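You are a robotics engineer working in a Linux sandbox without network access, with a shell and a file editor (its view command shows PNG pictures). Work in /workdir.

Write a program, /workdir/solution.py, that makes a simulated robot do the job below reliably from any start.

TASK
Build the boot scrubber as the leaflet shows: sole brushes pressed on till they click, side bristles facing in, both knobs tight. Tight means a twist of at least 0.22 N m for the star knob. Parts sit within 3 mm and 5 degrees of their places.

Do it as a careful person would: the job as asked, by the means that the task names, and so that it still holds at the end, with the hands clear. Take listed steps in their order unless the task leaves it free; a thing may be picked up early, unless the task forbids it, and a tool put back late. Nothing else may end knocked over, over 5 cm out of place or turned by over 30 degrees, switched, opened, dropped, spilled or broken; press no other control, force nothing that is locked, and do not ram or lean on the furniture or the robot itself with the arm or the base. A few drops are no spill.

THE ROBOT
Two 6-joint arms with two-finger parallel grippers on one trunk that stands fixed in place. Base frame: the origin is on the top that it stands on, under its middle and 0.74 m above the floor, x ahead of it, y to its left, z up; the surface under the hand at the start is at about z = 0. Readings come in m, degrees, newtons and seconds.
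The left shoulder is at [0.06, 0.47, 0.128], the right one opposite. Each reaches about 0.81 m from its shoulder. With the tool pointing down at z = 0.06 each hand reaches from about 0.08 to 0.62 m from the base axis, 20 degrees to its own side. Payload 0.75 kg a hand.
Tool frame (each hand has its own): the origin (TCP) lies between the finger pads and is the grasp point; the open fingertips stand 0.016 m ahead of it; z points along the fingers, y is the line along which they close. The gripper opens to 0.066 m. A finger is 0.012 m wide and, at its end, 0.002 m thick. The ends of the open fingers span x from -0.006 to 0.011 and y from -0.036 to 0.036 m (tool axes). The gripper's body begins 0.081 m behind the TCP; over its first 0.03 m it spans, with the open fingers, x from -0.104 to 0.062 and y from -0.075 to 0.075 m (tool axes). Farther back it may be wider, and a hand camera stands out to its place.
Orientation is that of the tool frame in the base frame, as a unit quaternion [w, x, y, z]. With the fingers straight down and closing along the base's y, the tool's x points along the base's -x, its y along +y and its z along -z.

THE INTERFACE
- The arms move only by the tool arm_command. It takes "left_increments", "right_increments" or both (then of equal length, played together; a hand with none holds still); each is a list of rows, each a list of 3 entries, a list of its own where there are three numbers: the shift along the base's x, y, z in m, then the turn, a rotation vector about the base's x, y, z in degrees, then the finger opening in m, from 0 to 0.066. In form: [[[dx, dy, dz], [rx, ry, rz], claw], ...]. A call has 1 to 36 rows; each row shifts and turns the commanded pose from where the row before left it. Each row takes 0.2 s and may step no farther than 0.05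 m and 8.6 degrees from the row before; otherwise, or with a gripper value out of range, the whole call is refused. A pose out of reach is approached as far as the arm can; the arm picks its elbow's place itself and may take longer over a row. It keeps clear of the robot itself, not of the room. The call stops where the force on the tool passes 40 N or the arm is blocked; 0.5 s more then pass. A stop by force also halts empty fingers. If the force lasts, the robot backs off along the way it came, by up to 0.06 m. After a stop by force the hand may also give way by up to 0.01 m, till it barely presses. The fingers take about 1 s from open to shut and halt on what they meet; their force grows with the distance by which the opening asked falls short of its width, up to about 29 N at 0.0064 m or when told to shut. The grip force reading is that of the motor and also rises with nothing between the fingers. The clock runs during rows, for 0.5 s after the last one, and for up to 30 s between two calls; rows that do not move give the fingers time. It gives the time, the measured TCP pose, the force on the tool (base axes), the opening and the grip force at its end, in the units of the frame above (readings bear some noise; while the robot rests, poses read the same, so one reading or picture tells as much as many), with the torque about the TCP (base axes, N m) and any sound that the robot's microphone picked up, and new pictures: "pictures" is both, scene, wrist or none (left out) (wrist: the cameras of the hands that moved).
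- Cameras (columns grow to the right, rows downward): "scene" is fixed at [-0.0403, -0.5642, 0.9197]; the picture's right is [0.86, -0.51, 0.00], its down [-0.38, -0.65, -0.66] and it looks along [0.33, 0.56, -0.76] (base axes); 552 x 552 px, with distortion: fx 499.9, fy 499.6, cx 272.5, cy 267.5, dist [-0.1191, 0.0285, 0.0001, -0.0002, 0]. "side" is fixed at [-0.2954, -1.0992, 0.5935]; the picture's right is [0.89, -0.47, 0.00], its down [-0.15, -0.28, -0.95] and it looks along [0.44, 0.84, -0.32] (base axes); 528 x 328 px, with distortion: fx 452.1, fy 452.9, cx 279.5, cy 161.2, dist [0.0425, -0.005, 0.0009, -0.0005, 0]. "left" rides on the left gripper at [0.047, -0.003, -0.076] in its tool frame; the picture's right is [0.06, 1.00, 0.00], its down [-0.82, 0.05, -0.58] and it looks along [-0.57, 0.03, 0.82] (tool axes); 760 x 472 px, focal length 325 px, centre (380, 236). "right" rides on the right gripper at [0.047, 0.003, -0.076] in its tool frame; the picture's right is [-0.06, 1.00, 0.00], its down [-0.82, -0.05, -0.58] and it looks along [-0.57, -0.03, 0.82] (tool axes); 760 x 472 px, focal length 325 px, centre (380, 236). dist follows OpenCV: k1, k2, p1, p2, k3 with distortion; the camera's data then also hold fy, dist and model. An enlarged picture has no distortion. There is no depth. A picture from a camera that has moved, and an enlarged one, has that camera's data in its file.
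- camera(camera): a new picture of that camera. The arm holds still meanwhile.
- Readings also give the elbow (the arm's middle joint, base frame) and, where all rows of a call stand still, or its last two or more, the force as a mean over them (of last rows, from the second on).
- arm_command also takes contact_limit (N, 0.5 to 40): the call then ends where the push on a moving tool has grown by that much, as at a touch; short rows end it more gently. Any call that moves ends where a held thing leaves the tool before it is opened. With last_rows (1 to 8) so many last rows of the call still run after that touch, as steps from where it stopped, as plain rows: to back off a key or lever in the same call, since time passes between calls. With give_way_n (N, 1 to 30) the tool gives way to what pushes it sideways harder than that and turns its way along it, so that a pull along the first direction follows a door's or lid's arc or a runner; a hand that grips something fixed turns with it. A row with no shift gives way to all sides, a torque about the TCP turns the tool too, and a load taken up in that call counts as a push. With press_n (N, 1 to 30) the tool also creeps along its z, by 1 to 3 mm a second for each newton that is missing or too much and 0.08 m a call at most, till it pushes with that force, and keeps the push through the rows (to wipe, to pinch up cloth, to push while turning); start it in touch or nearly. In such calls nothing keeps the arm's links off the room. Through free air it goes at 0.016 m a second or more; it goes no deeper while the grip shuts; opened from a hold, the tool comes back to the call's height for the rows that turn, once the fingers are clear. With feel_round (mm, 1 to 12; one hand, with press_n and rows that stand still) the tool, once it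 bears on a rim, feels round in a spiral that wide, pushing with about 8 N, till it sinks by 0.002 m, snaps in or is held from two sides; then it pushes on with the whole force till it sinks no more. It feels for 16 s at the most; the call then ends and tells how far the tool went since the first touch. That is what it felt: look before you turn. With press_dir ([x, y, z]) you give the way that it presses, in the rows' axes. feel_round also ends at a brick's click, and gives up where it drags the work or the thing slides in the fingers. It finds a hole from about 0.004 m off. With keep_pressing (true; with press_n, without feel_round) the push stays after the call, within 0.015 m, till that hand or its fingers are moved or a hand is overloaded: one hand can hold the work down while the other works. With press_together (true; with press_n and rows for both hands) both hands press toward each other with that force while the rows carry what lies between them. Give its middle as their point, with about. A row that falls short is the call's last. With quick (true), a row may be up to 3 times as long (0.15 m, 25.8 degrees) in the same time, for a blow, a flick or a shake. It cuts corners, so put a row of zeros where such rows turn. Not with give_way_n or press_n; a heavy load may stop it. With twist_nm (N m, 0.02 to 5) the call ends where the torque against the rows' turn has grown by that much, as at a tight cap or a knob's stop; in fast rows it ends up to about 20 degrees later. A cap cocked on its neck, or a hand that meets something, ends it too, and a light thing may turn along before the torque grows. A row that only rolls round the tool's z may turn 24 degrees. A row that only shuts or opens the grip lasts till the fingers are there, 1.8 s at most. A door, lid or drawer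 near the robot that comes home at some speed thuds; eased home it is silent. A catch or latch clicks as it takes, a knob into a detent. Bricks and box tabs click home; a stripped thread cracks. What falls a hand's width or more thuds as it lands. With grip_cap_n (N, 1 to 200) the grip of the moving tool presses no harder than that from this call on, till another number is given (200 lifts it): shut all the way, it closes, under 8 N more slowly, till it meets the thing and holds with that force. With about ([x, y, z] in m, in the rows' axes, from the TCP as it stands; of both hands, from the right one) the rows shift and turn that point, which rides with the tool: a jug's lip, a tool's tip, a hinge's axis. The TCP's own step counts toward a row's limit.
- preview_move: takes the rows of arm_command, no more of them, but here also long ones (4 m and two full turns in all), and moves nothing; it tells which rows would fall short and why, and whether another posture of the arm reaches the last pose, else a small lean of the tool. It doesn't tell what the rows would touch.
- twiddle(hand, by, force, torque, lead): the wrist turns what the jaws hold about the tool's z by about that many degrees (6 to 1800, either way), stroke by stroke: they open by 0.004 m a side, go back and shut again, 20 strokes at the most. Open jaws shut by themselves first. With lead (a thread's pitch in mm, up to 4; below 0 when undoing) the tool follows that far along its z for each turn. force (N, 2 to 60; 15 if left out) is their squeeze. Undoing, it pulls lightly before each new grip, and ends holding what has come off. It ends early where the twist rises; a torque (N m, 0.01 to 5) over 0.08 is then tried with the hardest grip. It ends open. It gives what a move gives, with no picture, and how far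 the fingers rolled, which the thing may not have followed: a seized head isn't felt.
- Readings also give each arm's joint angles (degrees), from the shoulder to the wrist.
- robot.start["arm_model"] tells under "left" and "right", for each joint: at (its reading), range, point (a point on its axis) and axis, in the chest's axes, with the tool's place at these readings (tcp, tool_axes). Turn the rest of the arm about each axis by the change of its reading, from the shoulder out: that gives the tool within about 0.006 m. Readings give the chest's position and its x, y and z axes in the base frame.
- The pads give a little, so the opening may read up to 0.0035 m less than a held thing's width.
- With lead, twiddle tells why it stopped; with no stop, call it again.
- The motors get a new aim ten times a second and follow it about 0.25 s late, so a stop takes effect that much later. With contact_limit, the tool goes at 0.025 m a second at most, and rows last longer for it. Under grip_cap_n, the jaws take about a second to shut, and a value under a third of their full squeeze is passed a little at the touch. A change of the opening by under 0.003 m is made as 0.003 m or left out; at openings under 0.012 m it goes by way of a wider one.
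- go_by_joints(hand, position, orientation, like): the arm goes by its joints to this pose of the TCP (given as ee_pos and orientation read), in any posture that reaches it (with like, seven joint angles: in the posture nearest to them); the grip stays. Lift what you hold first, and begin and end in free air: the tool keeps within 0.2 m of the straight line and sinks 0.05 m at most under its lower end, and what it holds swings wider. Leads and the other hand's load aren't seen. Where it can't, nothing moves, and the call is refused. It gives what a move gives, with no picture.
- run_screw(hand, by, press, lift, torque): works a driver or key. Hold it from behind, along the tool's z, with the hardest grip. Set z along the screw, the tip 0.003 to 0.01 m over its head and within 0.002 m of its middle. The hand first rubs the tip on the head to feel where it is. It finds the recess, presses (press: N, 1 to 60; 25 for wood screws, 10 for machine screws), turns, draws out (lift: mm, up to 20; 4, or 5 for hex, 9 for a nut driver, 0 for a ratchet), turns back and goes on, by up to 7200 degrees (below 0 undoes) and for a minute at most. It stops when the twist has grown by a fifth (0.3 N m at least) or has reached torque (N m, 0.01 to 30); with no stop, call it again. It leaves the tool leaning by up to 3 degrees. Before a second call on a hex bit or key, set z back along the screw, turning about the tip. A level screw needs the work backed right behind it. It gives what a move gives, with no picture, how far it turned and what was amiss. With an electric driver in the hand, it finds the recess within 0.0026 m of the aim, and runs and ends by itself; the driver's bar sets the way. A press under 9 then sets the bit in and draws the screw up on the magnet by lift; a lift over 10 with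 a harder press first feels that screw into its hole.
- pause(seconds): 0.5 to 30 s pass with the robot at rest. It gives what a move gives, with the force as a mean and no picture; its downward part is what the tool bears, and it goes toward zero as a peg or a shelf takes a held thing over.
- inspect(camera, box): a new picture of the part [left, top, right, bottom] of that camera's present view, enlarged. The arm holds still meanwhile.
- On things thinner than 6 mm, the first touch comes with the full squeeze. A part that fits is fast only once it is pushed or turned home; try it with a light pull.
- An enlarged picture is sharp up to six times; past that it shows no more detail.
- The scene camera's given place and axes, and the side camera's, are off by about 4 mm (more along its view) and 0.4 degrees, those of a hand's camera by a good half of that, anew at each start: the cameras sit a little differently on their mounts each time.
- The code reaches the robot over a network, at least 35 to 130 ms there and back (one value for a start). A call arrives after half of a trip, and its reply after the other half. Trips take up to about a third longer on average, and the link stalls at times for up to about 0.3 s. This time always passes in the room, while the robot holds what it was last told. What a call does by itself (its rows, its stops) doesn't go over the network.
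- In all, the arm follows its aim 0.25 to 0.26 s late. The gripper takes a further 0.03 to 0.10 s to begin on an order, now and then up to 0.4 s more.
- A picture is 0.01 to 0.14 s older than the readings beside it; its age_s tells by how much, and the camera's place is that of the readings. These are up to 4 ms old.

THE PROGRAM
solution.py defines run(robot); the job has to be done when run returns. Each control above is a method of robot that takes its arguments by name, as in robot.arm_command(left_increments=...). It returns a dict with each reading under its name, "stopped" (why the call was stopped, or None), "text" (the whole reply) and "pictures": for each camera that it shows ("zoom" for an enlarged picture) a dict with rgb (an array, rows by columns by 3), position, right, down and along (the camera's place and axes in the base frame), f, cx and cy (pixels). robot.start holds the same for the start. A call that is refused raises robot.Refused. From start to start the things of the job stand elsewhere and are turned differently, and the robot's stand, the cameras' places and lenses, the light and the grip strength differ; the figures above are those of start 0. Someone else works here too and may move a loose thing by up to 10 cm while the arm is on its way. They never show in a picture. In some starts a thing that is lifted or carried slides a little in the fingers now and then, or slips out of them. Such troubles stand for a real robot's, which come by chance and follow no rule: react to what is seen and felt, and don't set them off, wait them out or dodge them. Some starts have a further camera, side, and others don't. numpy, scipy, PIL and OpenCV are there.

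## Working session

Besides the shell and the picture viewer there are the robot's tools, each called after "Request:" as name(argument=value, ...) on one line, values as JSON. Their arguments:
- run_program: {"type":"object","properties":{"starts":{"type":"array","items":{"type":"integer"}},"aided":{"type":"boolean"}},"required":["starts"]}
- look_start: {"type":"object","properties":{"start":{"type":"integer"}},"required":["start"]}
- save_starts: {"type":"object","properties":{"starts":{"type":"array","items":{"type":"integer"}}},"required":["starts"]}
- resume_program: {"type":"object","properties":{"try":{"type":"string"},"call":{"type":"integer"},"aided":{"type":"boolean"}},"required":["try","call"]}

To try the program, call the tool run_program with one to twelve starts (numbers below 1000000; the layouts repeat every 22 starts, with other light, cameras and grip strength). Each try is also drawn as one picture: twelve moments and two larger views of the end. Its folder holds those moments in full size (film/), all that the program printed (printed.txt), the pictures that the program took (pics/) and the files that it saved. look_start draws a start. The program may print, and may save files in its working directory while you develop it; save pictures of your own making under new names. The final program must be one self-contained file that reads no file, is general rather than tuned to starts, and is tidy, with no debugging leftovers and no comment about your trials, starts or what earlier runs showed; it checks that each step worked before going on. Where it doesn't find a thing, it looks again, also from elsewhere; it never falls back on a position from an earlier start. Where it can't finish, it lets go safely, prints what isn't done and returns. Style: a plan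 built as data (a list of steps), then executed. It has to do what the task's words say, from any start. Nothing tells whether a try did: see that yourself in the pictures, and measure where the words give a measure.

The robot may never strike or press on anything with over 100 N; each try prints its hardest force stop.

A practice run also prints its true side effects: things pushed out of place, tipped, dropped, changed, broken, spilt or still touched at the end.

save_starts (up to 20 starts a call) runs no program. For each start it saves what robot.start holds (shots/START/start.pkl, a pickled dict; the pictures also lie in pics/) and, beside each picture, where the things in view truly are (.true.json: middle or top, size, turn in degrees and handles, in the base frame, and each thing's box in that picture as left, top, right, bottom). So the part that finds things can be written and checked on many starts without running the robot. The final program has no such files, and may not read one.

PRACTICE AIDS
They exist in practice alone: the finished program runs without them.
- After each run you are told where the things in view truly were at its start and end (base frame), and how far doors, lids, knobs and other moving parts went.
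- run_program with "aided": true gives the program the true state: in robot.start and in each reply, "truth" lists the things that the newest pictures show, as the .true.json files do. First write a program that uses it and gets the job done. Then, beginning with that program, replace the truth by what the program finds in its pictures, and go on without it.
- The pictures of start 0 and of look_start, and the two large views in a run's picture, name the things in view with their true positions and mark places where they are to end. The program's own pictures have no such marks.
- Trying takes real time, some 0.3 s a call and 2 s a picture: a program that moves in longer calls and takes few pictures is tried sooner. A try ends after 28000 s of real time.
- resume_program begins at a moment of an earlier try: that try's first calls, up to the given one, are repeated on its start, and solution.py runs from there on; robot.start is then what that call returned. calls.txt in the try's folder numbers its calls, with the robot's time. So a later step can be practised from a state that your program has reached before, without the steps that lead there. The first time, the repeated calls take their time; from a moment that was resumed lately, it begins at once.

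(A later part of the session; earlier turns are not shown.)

```bash
cd /workdir; ls; ls tmp | head -150; wc -l src/*; cat solution.py
```

```text
pics
runs
shots
solution.py
src
start0
tmp
__pycache__
a.jpg
ba.py
base_drops.txt
brief.sh
build.py
built.py
cal.pkl
calls.py
cams.pkl
colors.py
dev.py
drops.pkl
drops.py
e1.py
e2.py
e3.py
e4.py
e40.py
e41.py
e42.py
e43.py
e44.py
e45.py
e46.py
e70.py
e71.py
e72.py
e73.py
e74.py
e75.py
ed.py
g9.pkl
geo1.py
jl.py
k.png
kv.pkl
lay.py
lay2.py
leaflets.pkl
lib.py
m1.png
m2.png
mk.sh
mk9.py
mont.py
mv.py
o.jpg
o1
o1.txt
o2
o2.txt
r1.txt
r2.txt
rec.py
rr.py
show.sh
slips.py
sm.sh
solution_037.py
src_021
src_025
src_033
src_038
src_039
src_040
stub_drop.py
stub_full.py
stub_resume.py
t1.py
t10.py
t11.py
t12.py
t13.py
t2.py
t20.py
t21.py
t22.py
t23.py
t3.py
t30.py
t31.py
t32.py
t33.py
t34.py
t35.py
t36.py
t37.py
t4.py
t40.py
t41.py
t42.py
t43.py
t44.py
t45.py
t46.py
t47.py
t48.py
t5.py
t50.py
t51.py
t52.py
t53.py
t54.py
t55.py
t56.py
t57.py
t58.py
t6.py
t60.py
t61.py
t62.py
t63.py
t64.py
t65.py
t7.py
t70.py
t71.py
t72.py
t73.py
t74.py
t75.py
t76.py
t77.py
t78.py
t79.py
t8.py
t80.py
t9.py
util.py
v.png
v2.png
v9_0.pkl
v9_10.pkl
v9_17.pkl
v9_3.pkl
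x.png
    66 src/a_geom.py
   452 src/b_vision.py
   195 src/c_parts.py
    79 src/d_kin.py
   224 src/e_arm.py
   345 src/f_bench.py
   312 src/g_work.py
   300 src/h_job.py
  1973 total
import sys; sys.path.insert(0,'/workdir/tmp')
from dev import *
import lib
_co=Fitter.carry_out
def co(self,step):
    keep(self,step=PLAN.index(step)); _co(self,step)
Fitter.carry_out=co
def run(robot): guarded(lib.run,robot)
```

```bash
cd /workdir; cat src/a_geom.py src/b_vision.py
```

```text
import copy
import functools
import itertools

import cv2
import numpy as np
from scipy.optimize import least_squares
from scipy.sparse.csgraph import dijkstra
from scipy.spatial.transform import Rotation

MM = 0.001
X, Y, Z = np.eye(3)


# ---------------------------------------------------------------- poses (4 x 4 matrices)

def pose(position=(0, 0, 0), rotation=None):
    out = np.eye(4)
    out[:3, 3] = position
    if rotation is not None:
        out[:3, :3] = rotation
    return out


def shift(x=0.0, y=0.0, z=0.0):
    return pose((x, y, z))


def turn(axis, degrees):
    return pose(rotation=cv2.Rodrigues(np.asarray(axis, float) * np.radians(degrees))[0])


def inv(t):
    return pose(-t[:3, :3].T @ t[:3, 3], t[:3, :3].T)


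def carry(t, points):
    return np.asarray(points) @ t[:3, :3].T + t[:3, 3]


def unit(v):
    return v / (np.linalg.norm(v, axis=-1, keepdims=True) + 1e-12)


def rotvec(rotation):
    return Rotation.from_matrix(rotation).as_rotvec()


def nudged(t, step):
    """The pose shifted by step[:3] and turned about its own origin by step[3:], in the outer axes."""
    return pose(t[:3, 3] + step[:3], cv2.Rodrigues(np.array(step[3:6], float))[0] @ t[:3, :3])


def offset(a, b):
    """The step that takes pose b to pose a."""
    return np.r_[a[:3, 3] - b[:3, 3], rotvec(a[:3, :3] @ b[:3, :3].T)]


def apart(a, b):
    """Distance in m and angle in degrees between two poses."""
    step = offset(a, b)
    return np.linalg.norm(step[:3]), np.degrees(np.linalg.norm(step[3:]))


def heading(v):
    return np.degrees(np.arctan2(v[1], v[0]))


# ---------------------------------------------------------------- shapes

GREEN, WOOD, YELLOW, BLUE, BLACK, STEEL, SHINE, HOLE, GLOSS, PLASTIC = range(10)
NOTHING = -1
FUZZY = 0.5 * MM
ALL_ROUND = np.array([(turn(Z, 137.5 * k) @ turn(Y, np.degrees(np.arccos(k / 150 - 1))))[:3, 2] for k in range(301)])


class Solid:
    """A convex prism or stump between two level outlines, given in mm; ragged is how far its edges stray."""

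    def __init__(self, foot, top, zs, paint, smooth=False, ragged=0.2):
        n = len(foot)
        foot, top = (np.c_[outline, np.full(n, z)] * MM for outline, z in zip((foot, top), zs))
        sides = unit(np.cross(np.roll(foot, -1, 0) - foot, top - foot))
        self.normals = np.vstack([sides, -Z, Z])
        self.levels = np.r_[(sides * foot).sum(1), -foot[0, 2], top[0, 2]]
        self.corners, self.paint, self.ragged = np.vstack([foot, top]), paint, ragged * MM
        self.edges, self.quads = [], []
        for i in range(1, n - 1, 2):
            fan = [0, i, i + 1, (i + 2) % n]
            self.quads += [(foot[fan], -Z), (top[fan], Z)]
        for i in range(n):
            j = (i + 1) % n
            self.quads.append((np.array([foot[i], foot[j], top[j], top[i]]), sides[i]))
            self.edges += [(foot[i], foot[j], i, n, True), (top[i], top[j], i, n + 1, True),
                           (foot[j], top[j], i, j, not smooth)]

    def gap(self, points):
        """About how far each point lies outside; below zero inside."""
        return (points @ self.normals.T - self.levels).max(-1)

    def entry(self, eye, rays):
        """How far along each ray the solid is entered, infinite where it is missed."""
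        rate = rays @ self.normals.T
        reach = (self.levels - self.normals @ eye) / np.where(np.abs(rate) < 1e-12, 1e-12, rate)
        near, far = np.where(rate < 0, reach, -np.inf).max(1), np.where(rate >= 0, reach, np.inf).min(1)
        return np.where((near < far) & (near > 0), near, np.inf)


def oblong(xs, ys):
    (x0, x1), (y0, y1) = sorted(xs), sorted(ys)
    return [(x0, y0), (x1, y0), (x1, y1), (x0, y1)]


def block(xs, ys, zs, paint=NOTHING, top=None, **more):
    return Solid(oblong(xs, ys), oblong(*(top or (xs, ys))), zs, paint, **more)


def rod(x, y, radius, zs, paint=NOTHING, taper=1.0, sides=12, **more):
    angles = np.arange(sides) * 2 * np.pi / sides
    ring = np.c_[np.cos(angles), np.sin(angles)] * radius * 2 / (1 + np.cos(np.pi / sides))
    return Solid(ring + (x, y), ring * taper + (x, y), zs, paint, smooth=True, **more)


class Shape:
    """Solids that make up one thing."""

    def __init__(self, solids, spacing=3.0):
        self.solids, self.spacing = solids, spacing * MM
        self.corners = np.vstack([s.corners for s in solids])
        self.box = self.corners.min(0), self.corners.max(0)
        self.middle, self.radius = (self.box[0] + self.box[1]) / 2, np.linalg.norm(self.box[1] - self.box[0]) / 2 + MM

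    def paint_at(self, points):
        paint = np.full(len(points), NOTHING)
        for solid in self.solids:
            paint[solid.gap(points) <= 0] = solid.paint
        return paint

    def outline(self):
        """Points along the outer edges, each with its step, its two faces' normals, sharpness, paint and raggedness."""
        rows = []
        for solid in self.solids:
            for a, b, left, right, sharp in solid.edges:
                count = max(1, int(np.linalg.norm(b - a) / self.spacing))
                rows += [np.r_[a + share * (b - a), (b - a) / count, solid.normals[left], solid.normals[right],
                               sharp, solid.paint, solid.ragged] for share in (np.arange(count) + 0.5) / count]
        rows = np.array(rows)
        points, left, right, paint = rows[:, :3], rows[:, 6:9], rows[:, 9:12], rows[:, 13]
        on_left, on_right, beyond = (self.paint_at(points + 0.1 * MM * unit(way))
                                     for way in (left - right, right - left, left + right))
        flush = ((on_left == paint) | (on_right == paint)) & (beyond == NOTHING)
        rows = rows[~flush & ((on_left == NOTHING) | (on_right == NOTHING))]
        return (*np.split(rows[:, :12], 4, axis=1), rows[:, 12] > 0, rows[:, 13].astype(int), rows[:, 14])

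    def skin(self):
        """Points spread over the outer faces, each with its outward normal times its area, and its paint."""
        quads = [(quad, normal, np.linalg.norm(np.cross(quad[2] - quad[0], quad[3] - quad[1])) / 2, solid.paint)
                 for solid in self.solids for quad, normal in solid.quads]
        spacing, rows = np.sqrt(sum(quad[2] for quad in quads) / 260), []
        for (a, b, c, d), normal, area, paint in quads:
            across, up = (max(1, round(np.linalg.norm(v) / spacing)) for v in (b - a, d - a))
            rows += [np.r_[(1 - v) * (a + u * (b - a)) + v * (d + u * (c - d)), normal * area / across / up, paint]
                     for u in (np.arange(across) + 0.5) / across for v in (np.arange(up) + 0.5) / up]
        rows = np.array(rows)
        rows = rows[self.paint_at(rows[:, :3] + 0.3 * MM * unit(rows[:, 3:6])) == NOTHING]
        return rows[:, :3], rows[:, 3:6], rows[:, 6].astype(int)

    def unhidden(self):
        """For each of the directions all round: which of the skin's points the shape itself doesn't hide from there."""
        lifted = self.skin[0] + 0.2 * MM * unit(self.skin[1])
        return np.array([(cast([(self, np.eye(4))], eye, lifted - eye)[0] > 1) | (self.skin[1] @ eye < 0) for eye in ALL_ROUND])

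    def probes(self):
        """Points all over the faces, edges included, to try for collisions."""
        points = []
        for (a, b, c, d), _ in (quad for solid in self.solids for quad in solid.quads):
            u, v = np.meshgrid(*(np.linspace(0, 1, int(np.linalg.norm(side) / (3 * self.spacing)) + 2) for side in (b - a, d - a)))
            u, v = u.reshape(-1, 1), v.reshape(-1, 1)
            points.append((1 - v) * (a + u * (b - a)) + v * (d + u * (c - d)))
        return np.unique(np.vstack(points).round(4), axis=0)

    def gap(self, place, points, far=0.03):
        """About the least distance of these points from the shape at this pose, far at the most."""
        local = carry(inv(place), points)
        local = local[((local > self.box[0] - far) & (local < self.box[1] + far)).all(1)]
        return min(far, *(solid.gap(local).min() for solid in self.solids)) if len(local) else far


def cast(things, eye, rays):
    """Depth and paint of the first of the (shape, pose) pairs that each ray meets."""
    depth, paint = np.full(len(rays), np.inf), np.full(len(rays), NOTHING)
    for shape, place in things:
        own_eye, own_rays = carry(inv(place), eye), rays @ place[:3, :3]
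        near = np.flatnonzero(np.linalg.norm(np.cross(unit(own_rays), shape.middle - own_eye), axis=1) < shape.radius)
        for solid in shape.solids if len(near) else ():
            hit = solid.entry(own_eye, own_rays[near])
            paint[near[hit < depth[near]]] = solid.paint
            depth[near] = np.minimum(depth[near], hit)
    return depth, paint


# ---------------------------------------------------------------- pictures

def ramp(value, low, high):
    return np.clip((value - low) / (high - low), 0, 1)


def camera_pose(picture):
    axes = np.stack([picture["right"], picture["down"], picture["along"]], 1)
    return pose(picture["position"], Rotation.from_matrix(axes).as_matrix())


def table_colour(picture):
    """The colour that a camera gives the bare table: that of the brighter, nearly grey spots in the middle of the top."""
    view = View(picture, camera_pose(picture), np.ones(3), None)
    pixels = view.project(grid((0.14, 0.5), (-0.27, 0.55), 0.005))
    colours = pick(cv2.blur(np.float32(view.rgb), (5, 5)), pixels[view.shows(pixels)]) + 4
    grey = colours[(np.abs(np.log(colours / colours[:, 1:2])) < 0.28).all(1) & (colours[:, 1] > 50)]
    return np.median(grey[grey[:, 1] >= np.median(grey[:, 1])], axis=0) * (0.995, 1, 1.012)


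class View:
    """A picture with its camera's pose, and for each pixel how well it suits each paint."""

    def __init__(self, picture, camera, white, slack):
        self.camera, self.rgb, self.slack = camera, picture["rgb"], slack
        self.f, self.centre = picture["f"], np.array([picture["cx"], picture["cy"]]) - 0.5
        self.size = np.array(self.rgb.shape[1::-1])
        self.blind = np.zeros(self.rgb.shape[:2], np.float32)
        light = (self.rgb.astype(np.float32) + 4) / np.float32(white)
        self.tone = cv2.GaussianBlur(light, (0, 0), 0.7)
        red, green, blue = cv2.split(np.log(cv2.GaussianBlur(light, (0, 0), 1.0)))
        a, b = red - green, blue - green
        hue, strength = np.degrees(np.arctan2(-b, a)) % 360, np.hypot(a, b)

        def hued(low, high, least):
            return ramp(hue, low - 4, low + 4) * ramp(hue, high + 4, high - 4) * ramp(strength, least / 2, least * 1.5)

        black = ramp(green, -0.6, -0.85) * ramp(a - b + 0.42 * (green + 0.85), 0.04, -0.04) * ramp(strength, 0.46, 0.32)
        yellow = hued(70, 98, 0.32) * (1 - black)
        wood = ramp(a - b, 0.08, 0.18) * ramp(a, -0.02, 0.03) * (1 - yellow) * (1 - black)
        steel = ramp(a - b, 0.2, 0.08) * ramp(strength, 0.36, 0.2) * ramp(green, -1.5, -1.0)
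        shine = ramp(b - a, 0.02, 0.08) * ramp(strength, 0.3, 0.2) * ramp(green, -0.8, -0.5)
        sheen = ramp(b - a, 0.04, 0.1) * ramp(strength, 0.3, 0.2) * ramp(green, -0.15, -0.35)
        dent = cv2.morphologyEx(green, cv2.MORPH_BLACKHAT, np.ones((int(0.07 * self.f) | 1,) * 2))
        self.paints = [hued(130, 188, 0.2), wood, yellow, hued(212, 275, 0.36), black, steel, shine,
                       ramp(dent, 0.25, 0.55), np.minimum(steel + wood, 1), np.maximum(black, sheen)]

    def render(self, things):
        """The depth and the paint that these things would have at each pixel."""
        columns, rows = (np.arange(1.5, size, 4) for size in self.size)
        rays = self.rays(np.stack(np.meshgrid(columns, rows), -1)).reshape(-1, 3)
        return [cv2.resize(np.float32(image).reshape(len(rows), -1), tuple(self.size.tolist()), interpolation=cv2.INTER_NEAREST)
                for image in cast(things, self.camera[:3, 3], rays)]

    def without(self, things, margin=4):
        """The same view, blind where these things are."""
        other, hit = copy.copy(self), np.float32(np.isfinite(self.render(things)[0]))
        other.blind = np.maximum(self.blind, cv2.dilate(hit, np.ones((2 * margin + 1,) * 2)))
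        return other

    def seen_from(self, camera, slack=None):
        other = copy.copy(self)
        other.camera, other.slack = camera, slack or self.slack
        return other

    def project(self, points, camera=None):
        local = carry(inv(self.camera if camera is None else camera), points)
        return self.f * local[..., :2] / np.maximum(local[..., 2:], 1e-3) + self.centre

    def rays(self, pixels):
        flat = (np.asarray(pixels, float) - self.centre) / self.f
        return np.concatenate([flat, np.ones(flat.shape[:-1] + (1,))], -1) @ self.camera[:3, :3].T

    def on_level(self, pixels, height):
        rays, eye = self.rays(pixels), self.camera[:3, 3]
        return eye + rays * (height - eye[2]) / np.minimum(rays[..., 2:], -1e-3)

    def shows(self, pixels):
        inside = ((pixels > 2) & (pixels < self.size - 3)).all(-1)
        return inside & (pick(self.blind, pixels) < 0.5)


def pick(image, pixels, border=cv2.BORDER_REPLICATE):
    """The image's values at these pixels."""
    flat = np.asarray(pixels, np.float32).reshape(-1, 2)
    padded = np.vstack([flat, np.zeros((-len(flat) % 512 + 512, 2), np.float32)]).reshape(-1, 512, 2)
    values = cv2.remap(image, padded, None, cv2.INTER_LINEAR, borderMode=border)
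    return values.reshape((-1,) + image.shape[2:])[:len(flat)].reshape(pixels.shape[:-1] + image.shape[2:])


# ---------------------------------------------------------------- fitting shapes to pictures

class Edges:
    """The edges of a shape that a view should show, each with the likeliest edges found across it."""

    def __init__(self, view, shape, place, others=(), reach=8):
        self.view, eye = view, view.camera[:3, 3]
        points, steps, left, right, sharp, paint, ragged = shape.outline
        to_eye = carry(inv(place), eye) - points
        sees_left, sees_right = (left * to_eye).sum(1) > 0, (right * to_eye).sum(1) > 0
        depth, pixels = (carry(place, points) - eye) @ view.camera[:3, 2], view.project(carry(place, points))
        along = view.project(carry(place, points + steps)) - pixels
        outward = view.project(carry(place, points + 0.5 * MM * unit(left + right))) - pixels
        normals = unit(along) @ [[0, 1], [-1, 0]]
        normals *= np.sign((outward * normals).sum(1))[:, None]
        index = np.flatnonzero(((sees_left ^ sees_right) | (sees_left & sees_right & sharp)) & (depth > 0.01) &
                               view.shows(pixels + 3 * normals) & view.shows(pixels - 3 * normals))
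        rays = view.rays(np.vstack([pixels[index] + side * normals[index] for side in (0, -1, 1)]))
        sight, seen = (v.reshape(3, -1) for v in cast([(shape, place), *others], eye, rays))
        keep = (sight[0] > depth[index] - 0.5 * MM) & (seen[1] == paint[index])
        keep &= (ragged[index] < FUZZY) | (seen[1] != seen[2])
        self.index, self.inner, self.outer = index[keep], seen[1][keep], seen[2][keep]
        self.points, self.pixels, self.normals = points[self.index], pixels[self.index], normals[self.index]
        self.fuzzy = (ragged[self.index] >= FUZZY) & (self.inner != BLACK)
        self.ragged = (ragged * view.f / depth)[self.index]
        self.share = np.minimum(1.0, np.linalg.norm(along[self.index], axis=1) / 6)
        self.search(reach)

    def search(self, reach, most=3, band=4):
        view, count = self.view, len(self.index)
        self.found, self.score = np.zeros((count, most)), np.zeros((count, most))
        if not count:
            return
        places = np.arange(-reach - band, reach + band + 1)
        lines = self.pixels[:, None] + places[:, None] * self.normals[:, None]
        side = (self.normals @ [[0, 1], [-1, 0]])[:, None]
        tone = sum(pick(view.tone, lines + k * side) for k in (-2, -1, 0, 1, 2)) / 5
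        suits = np.zeros(lines.shape[:2])
        for paint in np.unique(self.inner):
            own = self.inner == paint
            suits[own] = sum(pick(view.paints[paint], lines[own] + k * side[own]) for k in (-3, 0, 3)) / 3
        fading = np.maximum(-np.gradient(cv2.GaussianBlur(suits, (7, 1), 1.5), axis=1), 0)
        slope = np.where(self.fuzzy[:, None], fading, np.linalg.norm(np.gradient(tone, axis=1), axis=2))
        contrast = slope / np.where(self.fuzzy[:, None], 1.0, tone.mean(2) + 0.25)
        total, k = np.cumsum(suits, axis=1), np.arange(band + 1, len(places) - band)
        inside, outside = (total[:, k - 2] - total[:, k - band - 1]) / (band - 1), (total[:, k + band] - total[:, k + 1]) / (band - 1)
        alike = (self.inner == self.outer)[:, None]
        gate = np.where(alike, 0.5 * np.minimum(inside, outside), np.maximum(inside - outside, 0.25 * inside))
        peak = (slope[:, k] >= slope[:, k - 1]) & (slope[:, k] > slope[:, k + 1])
        score = peak * gate * ramp(contrast[:, k], 0.015, 0.09) * view.shows(lines[:, k])
        bend = slope[:, k - 1] - 2 * slope[:, k] + slope[:, k + 1]
        exact = places[k] + (slope[:, k - 1] - slope[:, k + 1]) / (2 * np.minimum(bend, -1e-9)) * peak
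        best = np.argsort(-score, axis=1)[:, :most]
        self.found, self.score = np.take_along_axis(exact, best, 1), np.take_along_axis(score, best, 1)

    def moved(self, place, camera=None):
        """How far each edge point has moved across its edge, in pixels, with the thing and camera at these poses."""
        return ((self.view.project(carry(place, self.points), camera) - self.pixels) * self.normals).sum(1)

    def slopes(self, place, camera):
        """How those distances grow with small steps of the thing (six columns) and of the camera (six more)."""
        points = carry(place, self.points)
        local = carry(inv(camera), points)
        flat = (self.normals * local[:, :2]).sum(1) / local[:, 2]
        way = (np.c_[self.normals, -flat] * self.view.f / local[:, 2:]) @ camera[:3, :3].T
        return np.c_[way, np.cross(points - place[:3, 3], way), -way, -np.cross(points - camera[:3, 3], way)]

    def pull(self, moved, blur):
        """Each point's distance from the edge that it probably belongs to, its weight, and how well it matches."""
        spread = np.hypot(blur, self.ragged)[:, None]
        gap = self.found - moved[:, None]
        like = self.score * np.exp(-0.5 * (gap / spread) ** 2)
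        match = like.sum(1)
        return (like * gap).sum(1) / (match + 1e-9), self.share * match / (match + 0.1) / spread[:, 0] ** 2, match


class Fit:
    """The pose of a shape that best suits some views, each of whose cameras may be off by its slack.

    doubt: how far the guess may be off, in mm and degrees, along the given axes; reaches: how far to look for edges, in mm.
    """

    def __init__(self, shape, guess, views, doubt, others=(), reaches=(10, 5, 2.5, 1.2), axes=np.eye(4)):
        self.place, self.cameras = guess, [v.camera for v in views]
        firmness = np.diag(np.concatenate([spread(*doubt)] + [spread(*v.slack) for v in views]) ** -2)
        both = np.kron(np.eye(2), axes[:3, :3])
        firmness[:6, :6] = both @ firmness[:6, :6] @ both.T
        for reach in reaches:
            spans = [int(np.clip(reach * MM * v.f / np.linalg.norm(c[:3, 3] - guess[:3, 3]), 3, 40))
                     for v, c in zip(views, self.cameras)]
            self.edges = [Edges(v.seen_from(c), shape, self.place, others, span) for v, c, span in zip(views, self.cameras, spans)]
            for blur in np.geomspace(0.5, 0.125, 5):
                away = np.concatenate([offset(self.place, guess)] + [offset(c, v.camera) for c, v in zip(self.cameras, views)])
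                normal, drive, matches = firmness.copy(), -firmness @ away, []
                for k, (edges, camera) in enumerate(zip(self.edges, self.cameras)):
                    gap, weight, match = edges.pull(edges.moved(self.place, camera), max(blur * spans[k], 0.6))
                    weight = weight * np.where((edges.inner == edges.outer) & (reach > 6), 0.1, 1.0)
                    slopes, own = edges.slopes(self.place, camera), np.r_[0:6, 6 * k + 6:6 * k + 12]
                    normal[np.ix_(own, own)] += slopes.T @ (weight[:, None] * slopes)
                    drive[own] += slopes.T @ (weight * gap)
                    matches.append(ramp(match, 0.03, 0.4))
                step = np.linalg.solve(normal, drive).reshape(-1, 6)
                self.place = nudged(self.place, step[0])
                self.cameras = [nudged(c, s) for c, s in zip(self.cameras, step[1:])]
        self.covariance = np.linalg.inv(normal)[:6, :6]
        shares = [e.share * (e.inner != e.outer) for e in self.edges]
        self.qualities = [share @ match / (share.sum() + 5) for share, match in zip(shares, matches)]
        self.quality = np.concatenate(shares) @ np.concatenate(matches) / (np.concatenate(shares).sum() + 5)


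def spread(mm, degrees):
    """Six standard deviations from one or three in mm and one or three in degrees."""
    return np.r_[np.broadcast_to(mm, 3) * MM, np.radians(np.broadcast_to(degrees, 3))]


def cover(shape, poses, spots, views, halo=None):
    """For each pose shifted by each spot, the area that the views show in the shape's own paints, less that in others.

    With a halo (a distance), a paint counts for less where there is more of it around.
    """
    scores, (points, areas, paints) = np.zeros((len(poses), len(spots))), shape.skin
    for view in views:
        to_eye = view.camera[:3, 3] - spots - poses[0][:3, 3]
        local_spots, proofs = np.float32(carry(inv(view.camera), spots)), {}
        for paint in set(paints):
            most = {WOOD: 1 if halo else 0.1, STEEL: 0.1, GLOSS: 0, HOLE: 0, SHINE: 3}.get(paint, 1)
            proof = np.minimum((4 if paint == SHINE else 2) * view.paints[paint] - 1, most)
            if halo and most > 0.1:
                width = int(2 * halo * view.f / np.linalg.norm(to_eye, axis=1).mean()) * 2 + 1
                proof -= 0.9 * cv2.blur(view.paints[paint] * (1 - view.blind), (width, width)) * view.paints[paint]
            proofs[paint] = proof * (1 - view.blind)
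        for k, place in enumerate(poses):
            ways = unit(to_eye) @ place[:3, :3]
            facing = (ways @ areas.T) * shape.unhidden[(ways @ ALL_ROUND.T).argmax(1)]
            for paint, proof in proofs.items():
                own = (paints == paint) & (facing.max(0) > 0)
                local = local_spots[:, None] + np.float32(carry(place, points[own]) @ view.camera[:3, :3])
                pixels = view.f * local[..., :2] / np.maximum(local[..., 2:], 1e-3) + np.float32(view.centre)
                scores[k] += (pick(proof, pixels, cv2.BORDER_CONSTANT) * np.maximum(facing[:, own], 0)).sum(1)
    return scores


def grid(xs, ys, step):
    x, y = np.meshgrid(*(np.arange(low, high + step / 2, step) for low, high in (xs, ys)))
    return np.c_[x.ravel(), y.ravel(), np.zeros(x.size)]


def sharpen(shape, place, views, step, halo=None):
    """The pose nearby, on the same level, that covers the shape's paints best."""
    for size, degrees in ((step / 2, 4.0), (step / 5, 1.5)):
        poses = [nudged(place, np.radians([0, 0, 0, 0, 0, k * degrees])) for k in range(-2, 3)]
        spots = grid((-2 * size, 2 * size), (-2 * size, 2 * size), size)
        scores = cover(shape, poses, spots, views, halo) * (1 - 0.002 * np.linalg.norm(spots, axis=1) / size)
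        k, i = np.unravel_index(scores.argmax(), scores.shape)
        place = pose(spots[i]) @ poses[k]
    return place


class Surplus:
    """What some views show besides the known things, as proof for or against a further shape, which may lie any way up."""

    def __init__(self, shape, paint, views, others):
        self.shape, self.paint, self.layers = shape, paint, []
        for view in views:
            depth, known = view.render(others)
            proofs = {}
            for own in set(shape.skin[2]):
                expected = np.uint8(np.isin(known, (BLACK, PLASTIC) if own in (BLACK, PLASTIC) else own))
                most = (1 if own == paint else 0.5) * (1 - cv2.dilate(expected, np.ones((7, 7))))
                proofs[own] = np.float32(np.minimum(2 * view.paints[own] - 1, most) * (1 - view.blind))
            self.layers.append((view, np.minimum(depth, 9), proofs))

    def proof(self, points, paints, areas=None):
        total = 0
        for view, depth, proofs in self.layers:
            pixels, to_eye = view.project(points), view.camera[:3, 3] - points
            shown = -to_eye @ view.camera[:3, 2] < pick(depth, pixels) + 0.004
            weight = shown if areas is None else shown * np.maximum((areas * unit(to_eye)).sum(-1), 0)
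            total += weight * sum((paints == own) * pick(proof, pixels, cv2.BORDER_CONSTANT) for own, proof in proofs.items())
        return total

    def score(self, middles, turns):
        points, areas, paints = self.shape.skin
        axes = np.float32(turns.as_matrix().transpose(0, 2, 1))
        return self.proof(np.float32(points - self.shape.middle) @ axes + middles[:, None], paints, np.float32(areas) @ axes).sum(1)

    def search(self, area, chance, trials=2000, climbers=24, steps=30):
        """The likeliest poses within an area, by random trials of which the best then climb by ever smaller random steps."""
        low, high = np.transpose([*area, (0.005, 0.1)])
        spots = chance.uniform(low, high, (100000, 3))
        signs = self.proof(spots, self.paint)
        middles = spots[np.argsort(-signs)[:trials]]
        lengthwise = "XYZ"[np.argmax(self.shape.box[1] - self.shape.box[0])]
        angles = chance.uniform(-1, 1, (trials, 3)) * (180, 20, 180)
        turns = Rotation.from_euler("ZYX" if lengthwise == "X" else "ZXY", angles, degrees=True)
        best = np.argsort(-self.score(middles, turns))[:climbers]
        for size in np.geomspace(1, 0.1, 14):
            parents, moving = np.repeat(best, steps), (np.arange(climbers * steps) % steps > 0)[:, None]
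            middles = middles[parents] + moving * size * chance.normal(0, self.shape.radius / 10, (len(parents), 3))
            sway = np.where(np.array(list("XYZ")) == lengthwise, 25, 8)
            turns = turns[parents] * Rotation.from_rotvec(moving * size * chance.normal(0, sway, (len(parents), 3)), degrees=True)
            scores = self.score(middles, turns)
            best = scores.reshape(climbers, steps).argmax(1) + steps * np.arange(climbers)
        found = []
        for k in best[np.argsort(-scores[best])]:
            place = pose(middles[k], turns[k].as_matrix()) @ pose(-self.shape.middle)
            note("  cand climbed", place, scores[k] * 1e6)  #D
            if scores[k] > 0.7 * scores.max() > 0 and all(np.abs(place[2] - other[2]).max() > 0.3 for other in found):
                found.append(place)
        return found[:3]


def agreement(shape, place, views, paint, others=()):
    """Of the shape's area in this paint: the share that the views bear out, and the share that they can see."""
    points, areas, paints = shape.skin
    points, areas = carry(place, points[paints == paint]), areas[paints == paint] @ place[:3, :3].T
    right = seen = whole = 0.0
    for view in views:
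        eye, pixels = view.camera[:3, 3], view.project(points)
        facing = np.maximum((areas * unit(eye - points)).sum(1), 0) * (cast([(shape, place)], eye, points - eye)[0] > 0.995)
        shown = facing * view.shows(pixels) * (cast(others, eye, points - eye)[0] > 1)
        right, seen, whole = right + shown @ pick(view.paints[paint], pixels), seen + shown.sum(), max(whole, facing.sum())
    return right / (seen + 1e-9), seen / (whole + 1e-9)
```

```bash
cd /workdir; cat src/c_parts.py src/d_kin.py
```

```text
# ---------------------------------------------------------------- the kit, in mm

PLATE_TOP, PIN_TOP, POST_TOP, PEDESTAL_TOP, STUD_TOP = 8.0, 20.0, 42.5, 60.0, 122.2
ROW_Y, PIN_GAP, STUD_X, SLOT_Y = 18.0, 50.0, 100.0, -88.0
SOLE_TOP, SIDE_HALF, KNOB_TOP, BAR_TOP, BOARD_TOP = 45.0, 25.0, 29.0, 60.0, 8.0
DOWN = turn(Y, 180)


def at(x=0.0, y=0.0, z=0.0):
    return shift(x * MM, y * MM, z * MM)


def frame_shape():
    solids = [block((-129.7, 129.7), (-104.8, 104.8), (2.5, PLATE_TOP), GREEN)]
    for s in (-1, 1):
        solids += [block((s * 89.7, s * 111.4), (ROW_Y - 29.7, ROW_Y + 29.7), (PLATE_TOP, PEDESTAL_TOP), GREEN),
                   block((s * 111.4, s * 116.3), (ROW_Y - 29.7, ROW_Y + 29.7), (PLATE_TOP, 76.5), GREEN),
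                   block((s * 80.3, s * 97.7), (SLOT_Y - 8.8, SLOT_Y - 3.15), (PLATE_TOP, POST_TOP), GREEN),
                   block((s * 80.3, s * 97.7), (SLOT_Y + 3.15, SLOT_Y + 8.8), (PLATE_TOP, POST_TOP), GREEN),
                   block((s * 91.2, s * 97.7), (SLOT_Y - 3.15, SLOT_Y + 3.15), (PLATE_TOP, POST_TOP), GREEN),
                   rod(s * STUD_X, ROW_Y, 4, (PEDESTAL_TOP, STUD_TOP - 1.5), STEEL),
                   rod(s * STUD_X, ROW_Y, 4, (STUD_TOP - 1.5, STUD_TOP), STEEL, taper=0.7)]
        solids += [rod(x, ROW_Y + s * PIN_GAP, 3.6, (PIN_TOP - 2, PIN_TOP), STEEL, taper=0.7, ragged=0.4)
                   for x in (-PIN_GAP, 0, PIN_GAP)]
    return Shape(solids)


def sole_shape(paint):
    """The back lies on z = 0, the bristles point up, y runs along it."""
    return Shape([block((-17, 17), (-75, 75), (0, 18), WOOD),
                  block((-13.5, 13.5), (-71.5, 71.5), (18, SOLE_TOP), paint, top=((-14.7, 14.7), (-72, 72)), ragged=0.8)])


def side_shape():
    """The hole runs along z, the bristles point along x."""
    return Shape([block((-11, 11), (-75, 75), (-SIDE_HALF, SIDE_HALF), WOOD),
                  block((11, 42), (-72.3, 72.3), (-21.7, 21.7), BLUE, ragged=0.8),
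                  rod(0, 0, 4.5, (-SIDE_HALF - 0.3, SIDE_HALF + 0.3), HOLE)])


def knob_shape():
    """The hub stands on z = 0, a lobe points along x."""
    lobe = np.array([(12.8, -7.4), (19.7, -2.1), (19.7, 2.1), (12.8, 7.4)])
    lobes = [lobe @ turn(Z, 60 * k)[:2, :2].T for k in range(6)]
    star = [Solid(outline, outline, (17, KNOB_TOP - 0.5), PLASTIC) for outline in [[lobe[0] for lobe in lobes], *lobes]]
    return Shape([rod(0, 0, 10.5, (0, 17), PLASTIC), *star, rod(0, 0, 4.2, (-0.4, 0), HOLE)], 1.5)


OTHER_EDGE_UP = at(z=BAR_TOP) @ turn(X, 180)


def bar_solids(z):
    return [block((-90, 90), (-2.4, 2.4), (z, z + BAR_TOP - 0.3), GLOSS),
            block((-90, 90), (-2.4, 2.4), (z + BAR_TOP - 0.3, z + BAR_TOP), SHINE)]


class Grip:
    """A way to hold a thing: the tool's pose in the thing's axes, the width between the pads in mm, and a cost.

    Where the closing fingers tip the thing up, held is the tool's pose after that, and gape the opening that goes round it.
    """

    def __init__(self, tool, width, cost, held=None, gape=None):
        self.tool, self.width, self.cost = tool, width * MM, cost
        self.held, self.gape = tool if held is None else held, (gape or width) * MM


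def astride(centre, closing, approach, depth):
    """The tool's pose with its pads on either side of a point, its fingertips that far past the point."""
    y, z = np.array(closing, float), np.array(approach, float)
    return pose(np.array(centre) * MM, np.c_[np.cross(y, z), y, z]) @ at(z=depth - 16)


def grips_across(centre, closing, approach, width, depth, offsets, pitches, cost=0.0, lean=0):
    """Grips along a long thing, both ways round, with the hand pitched along it and perhaps leaning to one side."""
    along = np.cross(closing, approach)
    closing, approach = carry(turn(along, lean), [closing, approach])
    return [Grip(astride(centre + along * aside, closing * flip, carry(turn(closing, pitch), approach), depth),
                 width, cost + abs(aside) / 20 + abs(pitch) / 15 + abs(lean) / 10)
            for aside in offsets for pitch in pitches for flip in (1, -1)]


def either_way(*values):
    return [0, *(sign * value for value in values for sign in (-1, 1))]


def rough_brush_grips(shape):
    size = (shape.box[1] - shape.box[0]) / MM
    return [grip for closing, approach in ((X, Z), (X, -Z), (Z, X), (Z, -X)) for lean in either_way(12, 24)
            for grip in grips_across(shape.middle / MM + approach * (12 + abs(lean) / 4 - abs(size @ approach) / 2), closing, approach,
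                                     size @ closing, 0, either_way(20, 40, 58), either_way(18, 36), 3, lean)]


def knob_grips(azimuths, pitches, height, depth, width, cost):
    """Grips with the fingers closing across the knob, in these directions, and the hand slanting to either side."""
    return [Grip(astride((0, 0, height), way, carry(turn(way, s * pitch), -Z), depth), width, cost)
            for azimuth in azimuths for way in [turn(Z, azimuth)[:3, 0]] for pitch in pitches for s in ((-1, 1) if pitch else (1,))]


def rough_knob_grips():
    azimuths = range(0, 360, 15)
    return [*knob_grips(azimuths, range(30, 121, 15), 23, 4, 38, 2), *knob_grips(azimuths, range(75, 121, 15), 6, 4, 21, 2.5),
            *(grip for azimuth in azimuths for lean in either_way(15)
              for grip in grips_across((0, 0, KNOB_TOP / 2), Z, turn(Z, azimuth)[:3, 0], KNOB_TOP, 0, (0,), (0,), 3, lean))]


def bar_grips():
    """Grips by the faces at either long edge; those that lean tip the bar up about its other edge."""
    return [Grip(flip @ at(z=12) @ turn(X, lean) @ at(z=-12) @ grip.tool, 5, grip.cost + abs(lean) / 4, grip.tool, 5 + 1.6 * abs(lean))
            for depth, cost, leans in ((14, 0, either_way(15, 29)), (9, 3, either_way(15, 29)), (4.5, 8, (0,))) for lean in leans
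            for grip in grips_across((0, 0, BAR_TOP - depth), Y, -Z, 5, depth, either_way(15, 25), either_way(12, 24, 34), cost)
            for flip in (np.eye(4), OTHER_EDGE_UP)]


def bar_edge_grips():
    return [grip for side in (-1, 1) for lean in either_way(15, 30)
            for grip in grips_across((0, 0, BAR_TOP / 2), Z, side * Y, BAR_TOP * np.cos(np.radians(lean)), abs(lean) / 2 - 0.3,
                                     either_way(15, 30), either_way(15, 30), 0, lean)]


class Kind:
    """What a sort of thing looks like, how it can lie, and how it can be held.

    rests: the ways it lies by itself, each with the turn about the upright after which it looks the same.
    twins: the turns that leave it as it is.
    fitting: the grips that suit fitting it; turning: grips to turn it over; rough: grips that get it out of a tight spot.
    stages: the ways to set it down that lead on to fitting it, the best first.
    """

    def __init__(self, name, shape, paint, key, rests, twins=(), fitting=(), turning=(), stages=(), rough=(), halo=0.025, back_off=50):
        self.name, self.shape, self.paint, self.halo = name, shape, paint, halo
        self.key, self.back_off = np.array(key) * MM, at(z=-back_off)
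        self.rests = [(self.lying(rotation), period) for rotation, period in rests]
        self.twins, self.fitting, self.grips = [np.eye(4), *twins], list(fitting), [*fitting, *turning]
        self.stages, self.rough = [[self.lying(rotation) for rotation in stage] for stage in stages], list(rough)

    def doubt(self, place, height=4.0):
        """How far it may be from a pose at rest, in mm and degrees, along the axes that it has in that rest."""
        if not self.fitting:
            return (8, 8, 1), (0.5, 0.5, 6)
        bristles_up = self.key[2] > 0.03 and place[2, 2] > 0.9
        return (6, 6, height), (height / 4, 0.1, 6) if bristles_up else (height, height, 6)

    def settled(self, place):
        """The pose that it tips into when let go at this one."""
        up = max((rest[2, :3] @ twin[:3, :3] for rest, _ in self.rests for twin in self.twins), key=lambda up: up @ place[2, :3])
        if up @ place[2, :3] < 0.6:
            return place
        corners = carry(place, self.shape.corners)
        pivot, axis = corners[corners[:, 2].argmin()], np.cross(place[:3, :3] @ up, Z)
        return pose(pivot) @ turn(unit(axis), np.degrees(np.arcsin(np.linalg.norm(axis)))) @ pose(-pivot) @ place

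    def lying(self, rotation):
        """The pose in which it rests on z = 0 with its key point over the origin."""
        x, y, _ = carry(rotation, self.key)
        return shift(-x, -y, -carry(rotation, self.shape.corners)[:, 2].min()) @ rotation


def sole_kind(name, paint):
    turning = [grip for centre, closing, approach, width, depth in (
        ((9, 0, 22.5), Z, -X, 45, 7), ((-9, 0, 22.5), Z, X, 45, 7), ((0, 0, 5), X, Z, 34, 7))
        for grip in grips_across(centre, closing, approach, width, depth, either_way(12, 24), either_way(12, 24))]
    return Kind(name, sole_shape(paint), paint, (0, 0, 32), [(np.eye(4), 180), (turn(Y, 92), 360)], [turn(Z, 180)],
                grips_across((0, 0, SOLE_TOP - 11), X, -Z, 32, 11, either_way(12, 24, 36), either_way(12, 24)), turning,
                [[np.eye(4)], [turn(Y, 32), turn(Y, -32)], [turn(Y, 120), turn(Y, -120)]], rough_brush_grips(sole_shape(paint)))


FRAME = Kind("frame", frame_shape(), GREEN, (0, 0, 0), [(np.eye(4), 360)], halo=None)
YELLOW_SOLE, BLACK_SOLE = sole_kind("yellow sole brush", YELLOW), sole_kind("black sole brush", BLACK)
SIDE_BRUSH = Kind(
    "side brush", side_shape(), BLUE, (27, 0, 0), [(np.eye(4), 360), (turn(Y, -90), 180)], [turn(X, 180)],
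    [grip for s in (-1, 1) for grip in grips_across((16, 0, s * 13), X, -s * Z, 54, 11, either_way(15), either_way(12, 24, 34))],
    [*grips_across((31, 0, 0), Z, -X, 45, 11, either_way(15), either_way(12, 24)),
     *grips_across((0, 0, 0), Z, X, 50, 11, either_way(15), either_way(12, 24))],
    [[np.eye(4), turn(X, 180)], [turn(Y, tilt) @ turn(X, flip) for tilt in (-28, 28) for flip in (0, 180)]],
    rough_brush_grips(side_shape()))
VALLEYS, LOBES, SLANTS = np.arange(30, 360, 60), np.arange(0, 360, 60), (25, 35, 45, 55)
KNOB = Kind(
    "star knob", knob_shape(), PLASTIC, (0, 0, 20), [(np.eye(4), 60), (turn(X, 180), 60), (turn(X, 66), 360)],
    [turn(Z, lobe) for lobe in LOBES[1:]], knob_grips(VALLEYS, (0,), 23, 9, 36, 0),
    [*knob_grips(VALLEYS, SLANTS, 23, 7, 36, 0.5), *knob_grips(LOBES, SLANTS, 23, 7, 40, 1),
     *knob_grips([*VALLEYS, *LOBES], (125, 135), 1.5, 5, 21, 1)],
    [[np.eye(4)], [turn(X, 80) @ turn(Z, 30 * k) for k in range(12)]], rough_knob_grips(), back_off=36)
FLAT = [(turn(X, 90), 180)]
BAR = Kind("mud bar", Shape(bar_solids(0)), SHINE, (0, 0, 30), [*FLAT, (turn(X, -90), 180)], [turn(Z, 180)], bar_grips(),
           rough=bar_edge_grips())
FALLEN_BAR = Kind("fallen mud bar", Shape([block((-90, 90), (-2.4, 2.4), (0, BAR_TOP), SHINE)]), SHINE, (0, 0, 30), FLAT,
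                  fitting=BAR.fitting, halo=None)
HOLDER = Kind("bar holder", Shape([block((-70, 70), (s * 2.8, s * 18), (0, 22), WOOD) for s in (-1, 1)]), WOOD, (0, 10, 22),
              [(np.eye(4), 360)])
HELD_BAR = Kind("mud bar in its holder", Shape(HOLDER.shape.solids + bar_solids(8)),
                WOOD, (0, 10, 22), [(np.eye(4), 360)])
BOARD = Kind("board", Shape([block((-85, 85), (-120, 120), (0, BOARD_TOP), WOOD)]), WOOD, (0, 0, 0), [(np.eye(4), 180)], halo=0.2)


# ---------------------------------------------------------------- the arms' kinematics

UPPER_ARM, FOREARM, HAND = np.array([0.06, 0.0, 0.3]), 0.3, 0.2
JOINT_LOW, JOINT_HIGH = np.array([-175, -104, 2, -175, -105, -175]), np.array([175, 70, 178, 175, 126, 175])


class Linkage:
    """Waist, shoulder, elbow, forearm roll, wrist pitch and wrist roll of one arm, in degrees."""

    def __init__(self, shoulder):
        self.shoulder = np.array(shoulder, float)
        self.mirror = -np.sign(shoulder[1])

    def links(self, q):
        """Poses of the upper arm, the forearm and the tool."""
        upper = pose(self.shoulder) @ turn(Z, self.mirror * q[0]) @ turn(Y, q[1])
        fore = upper @ pose(UPPER_ARM) @ turn(Y, q[2] - 90)
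        wrist = fore @ shift(FOREARM) @ turn(X, self.mirror * q[3]) @ turn(Y, q[4])
        return upper, fore, wrist @ shift(HAND) @ turn(X, self.mirror * q[5]) @ turn(Y, 90)

    def tool(self, q):
        return self.links(q)[2]

    def joints(self, tool, near=None):
        """The joint angles for a pose of the tool, nearest to those given; None where it is out of reach."""
        x, y, z = tool[:3, 3] - HAND * tool[:3, 2] - self.shoulder
        out, length = np.hypot(x, y), np.linalg.norm(UPPER_ARM)
        bend = (out ** 2 + z ** 2 - length ** 2 - FOREARM ** 2) / (2 * length * FOREARM)
        if abs(bend) > 1:
            return None
        bend, crank = np.arccos(bend), np.arctan2(UPPER_ARM[0], UPPER_ARM[2])
        lean = np.arctan2(out, z) - np.arctan2(FOREARM * np.sin(bend), length + FOREARM * np.cos(bend))
        q = np.degrees([self.mirror * np.arctan2(y, x), lean - crank, bend + crank])
        m = (turn(Z, self.mirror * q[0]) @ turn(Y, q[1] + q[2] - 90)).T[:3, :3] @ (tool @ turn(Y, -90))[:3, :3]
        options = []
        for s in (1, -1):
            wrist = np.degrees([self.mirror * np.arctan2(s * m[1, 0], -s * m[2, 0]), s * np.arccos(np.clip(m[0, 0], -1, 1)),
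                                self.mirror * np.arctan2(s * m[0, 1], s * m[0, 2])])
            options.append(np.r_[q, wrist])
        if near is None:
            return options[0]
        options = [near + (o - near + 180) % 360 - 180 for o in options]
        return min(options, key=lambda o: np.abs(o - near).sum())


# ---------------------------------------------------------------- the robot's body and the room, in mm

BASE = Shape([rod(0, 0, 105, (-128, -116)), rod(0, 0, 74, (-116, -49), taper=0.8), rod(0, 0, 55, (-49, 35))])
BASE_BERTH = Shape([rod(0, 0, 100, (-128, -49), sides=24), rod(0, 0, 55, (-49, 35))])
UPPER_LINK = Shape([block((-25, 25), (-32, 32), (0, 325)), block((25, 85), (-45, 45), (272, 325))], 8)
FORE_LINK = Shape([block((-20, 70), (-45, 45), (-25, 25)), block((70, 200), (-28, 28), (-25, 25)),
                   block((200, 325), (-36, 36), (-30, 30))], 8)
PALM = Shape([block((-25, 23), (-76, 76), (-96, -72)), block((-40, 20), (-32, 32), (-200, -84)),
              block((23, 62), (-11, 11), (-92, -70)),
              block((-116, -40), (-24, 24), (-134, -115)), block((-116, -55), (-24, 24), (-115, -96), top=((-110, -98), (-24, 24)))])
FINGER = Shape([block((-24, 22), (4.5, 28), (-72, -45), top=((-29, 28), (2.5, 27))),
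                block((-29, 28), (2.5, 27), (-45, -25), top=((-20, 22), (1.5, 20))),
                block((-20, 22), (1.5, 20), (-25, 0), top=((-7, 12), (0.3, 8))),
                block((-7, 12), (0.3, 8), (0, 16), top=((-4, 8), (0, 2.5)))], 2)
MIRROR = np.diag([1.0, -1.0, 1.0, 1.0])


def hand(tool, opening):
    return [(PALM, tool), (FINGER, tool @ shift(y=opening / 2)), (FINGER, tool @ MIRROR @ shift(y=opening / 2))]


TABLE = Shape([block((-400, 900), (-1100, 700), (-300, 0))])
WALL_AND_POLE = Shape([block((-400, 900), (586, 700), (-10, 900), BLACK), rod(0, 0, 55, (-10, 120), BLACK),
                       block((-150, 30), (-35, 35), (120, 900), BLACK)])
NEXT_WORKPLACE = Shape([block((505, 760), (-1100, -360), (-10, 275), top=((665, 760), (-1100, -360))),
                        block((180, 760), (-1100, -280), (-10, 100)), block((445, 760), (-1100, -285), (100, 180))])
LEAFLET = Shape([block((-2, 305), (-213, 213), (-80, 1))])
LEAFLET_PRINT = Shape([block(up, across, (0, 0.3), paint) for up, across, paint in (
    ((25, 43), (-197, -106), GREEN), ((175, 197), (125, 180), GREEN), ((43, 96), (-156, -147), YELLOW),
    ((43, 96), (-133, -121), BLUE), ((43, 96), (-182, -170), BLUE))])
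LEAFLET_AREA = (0.47, 0.59), (0.02, 0.20)
WORK_AREA = (0.08, 0.68), (-0.29, 0.575)
```

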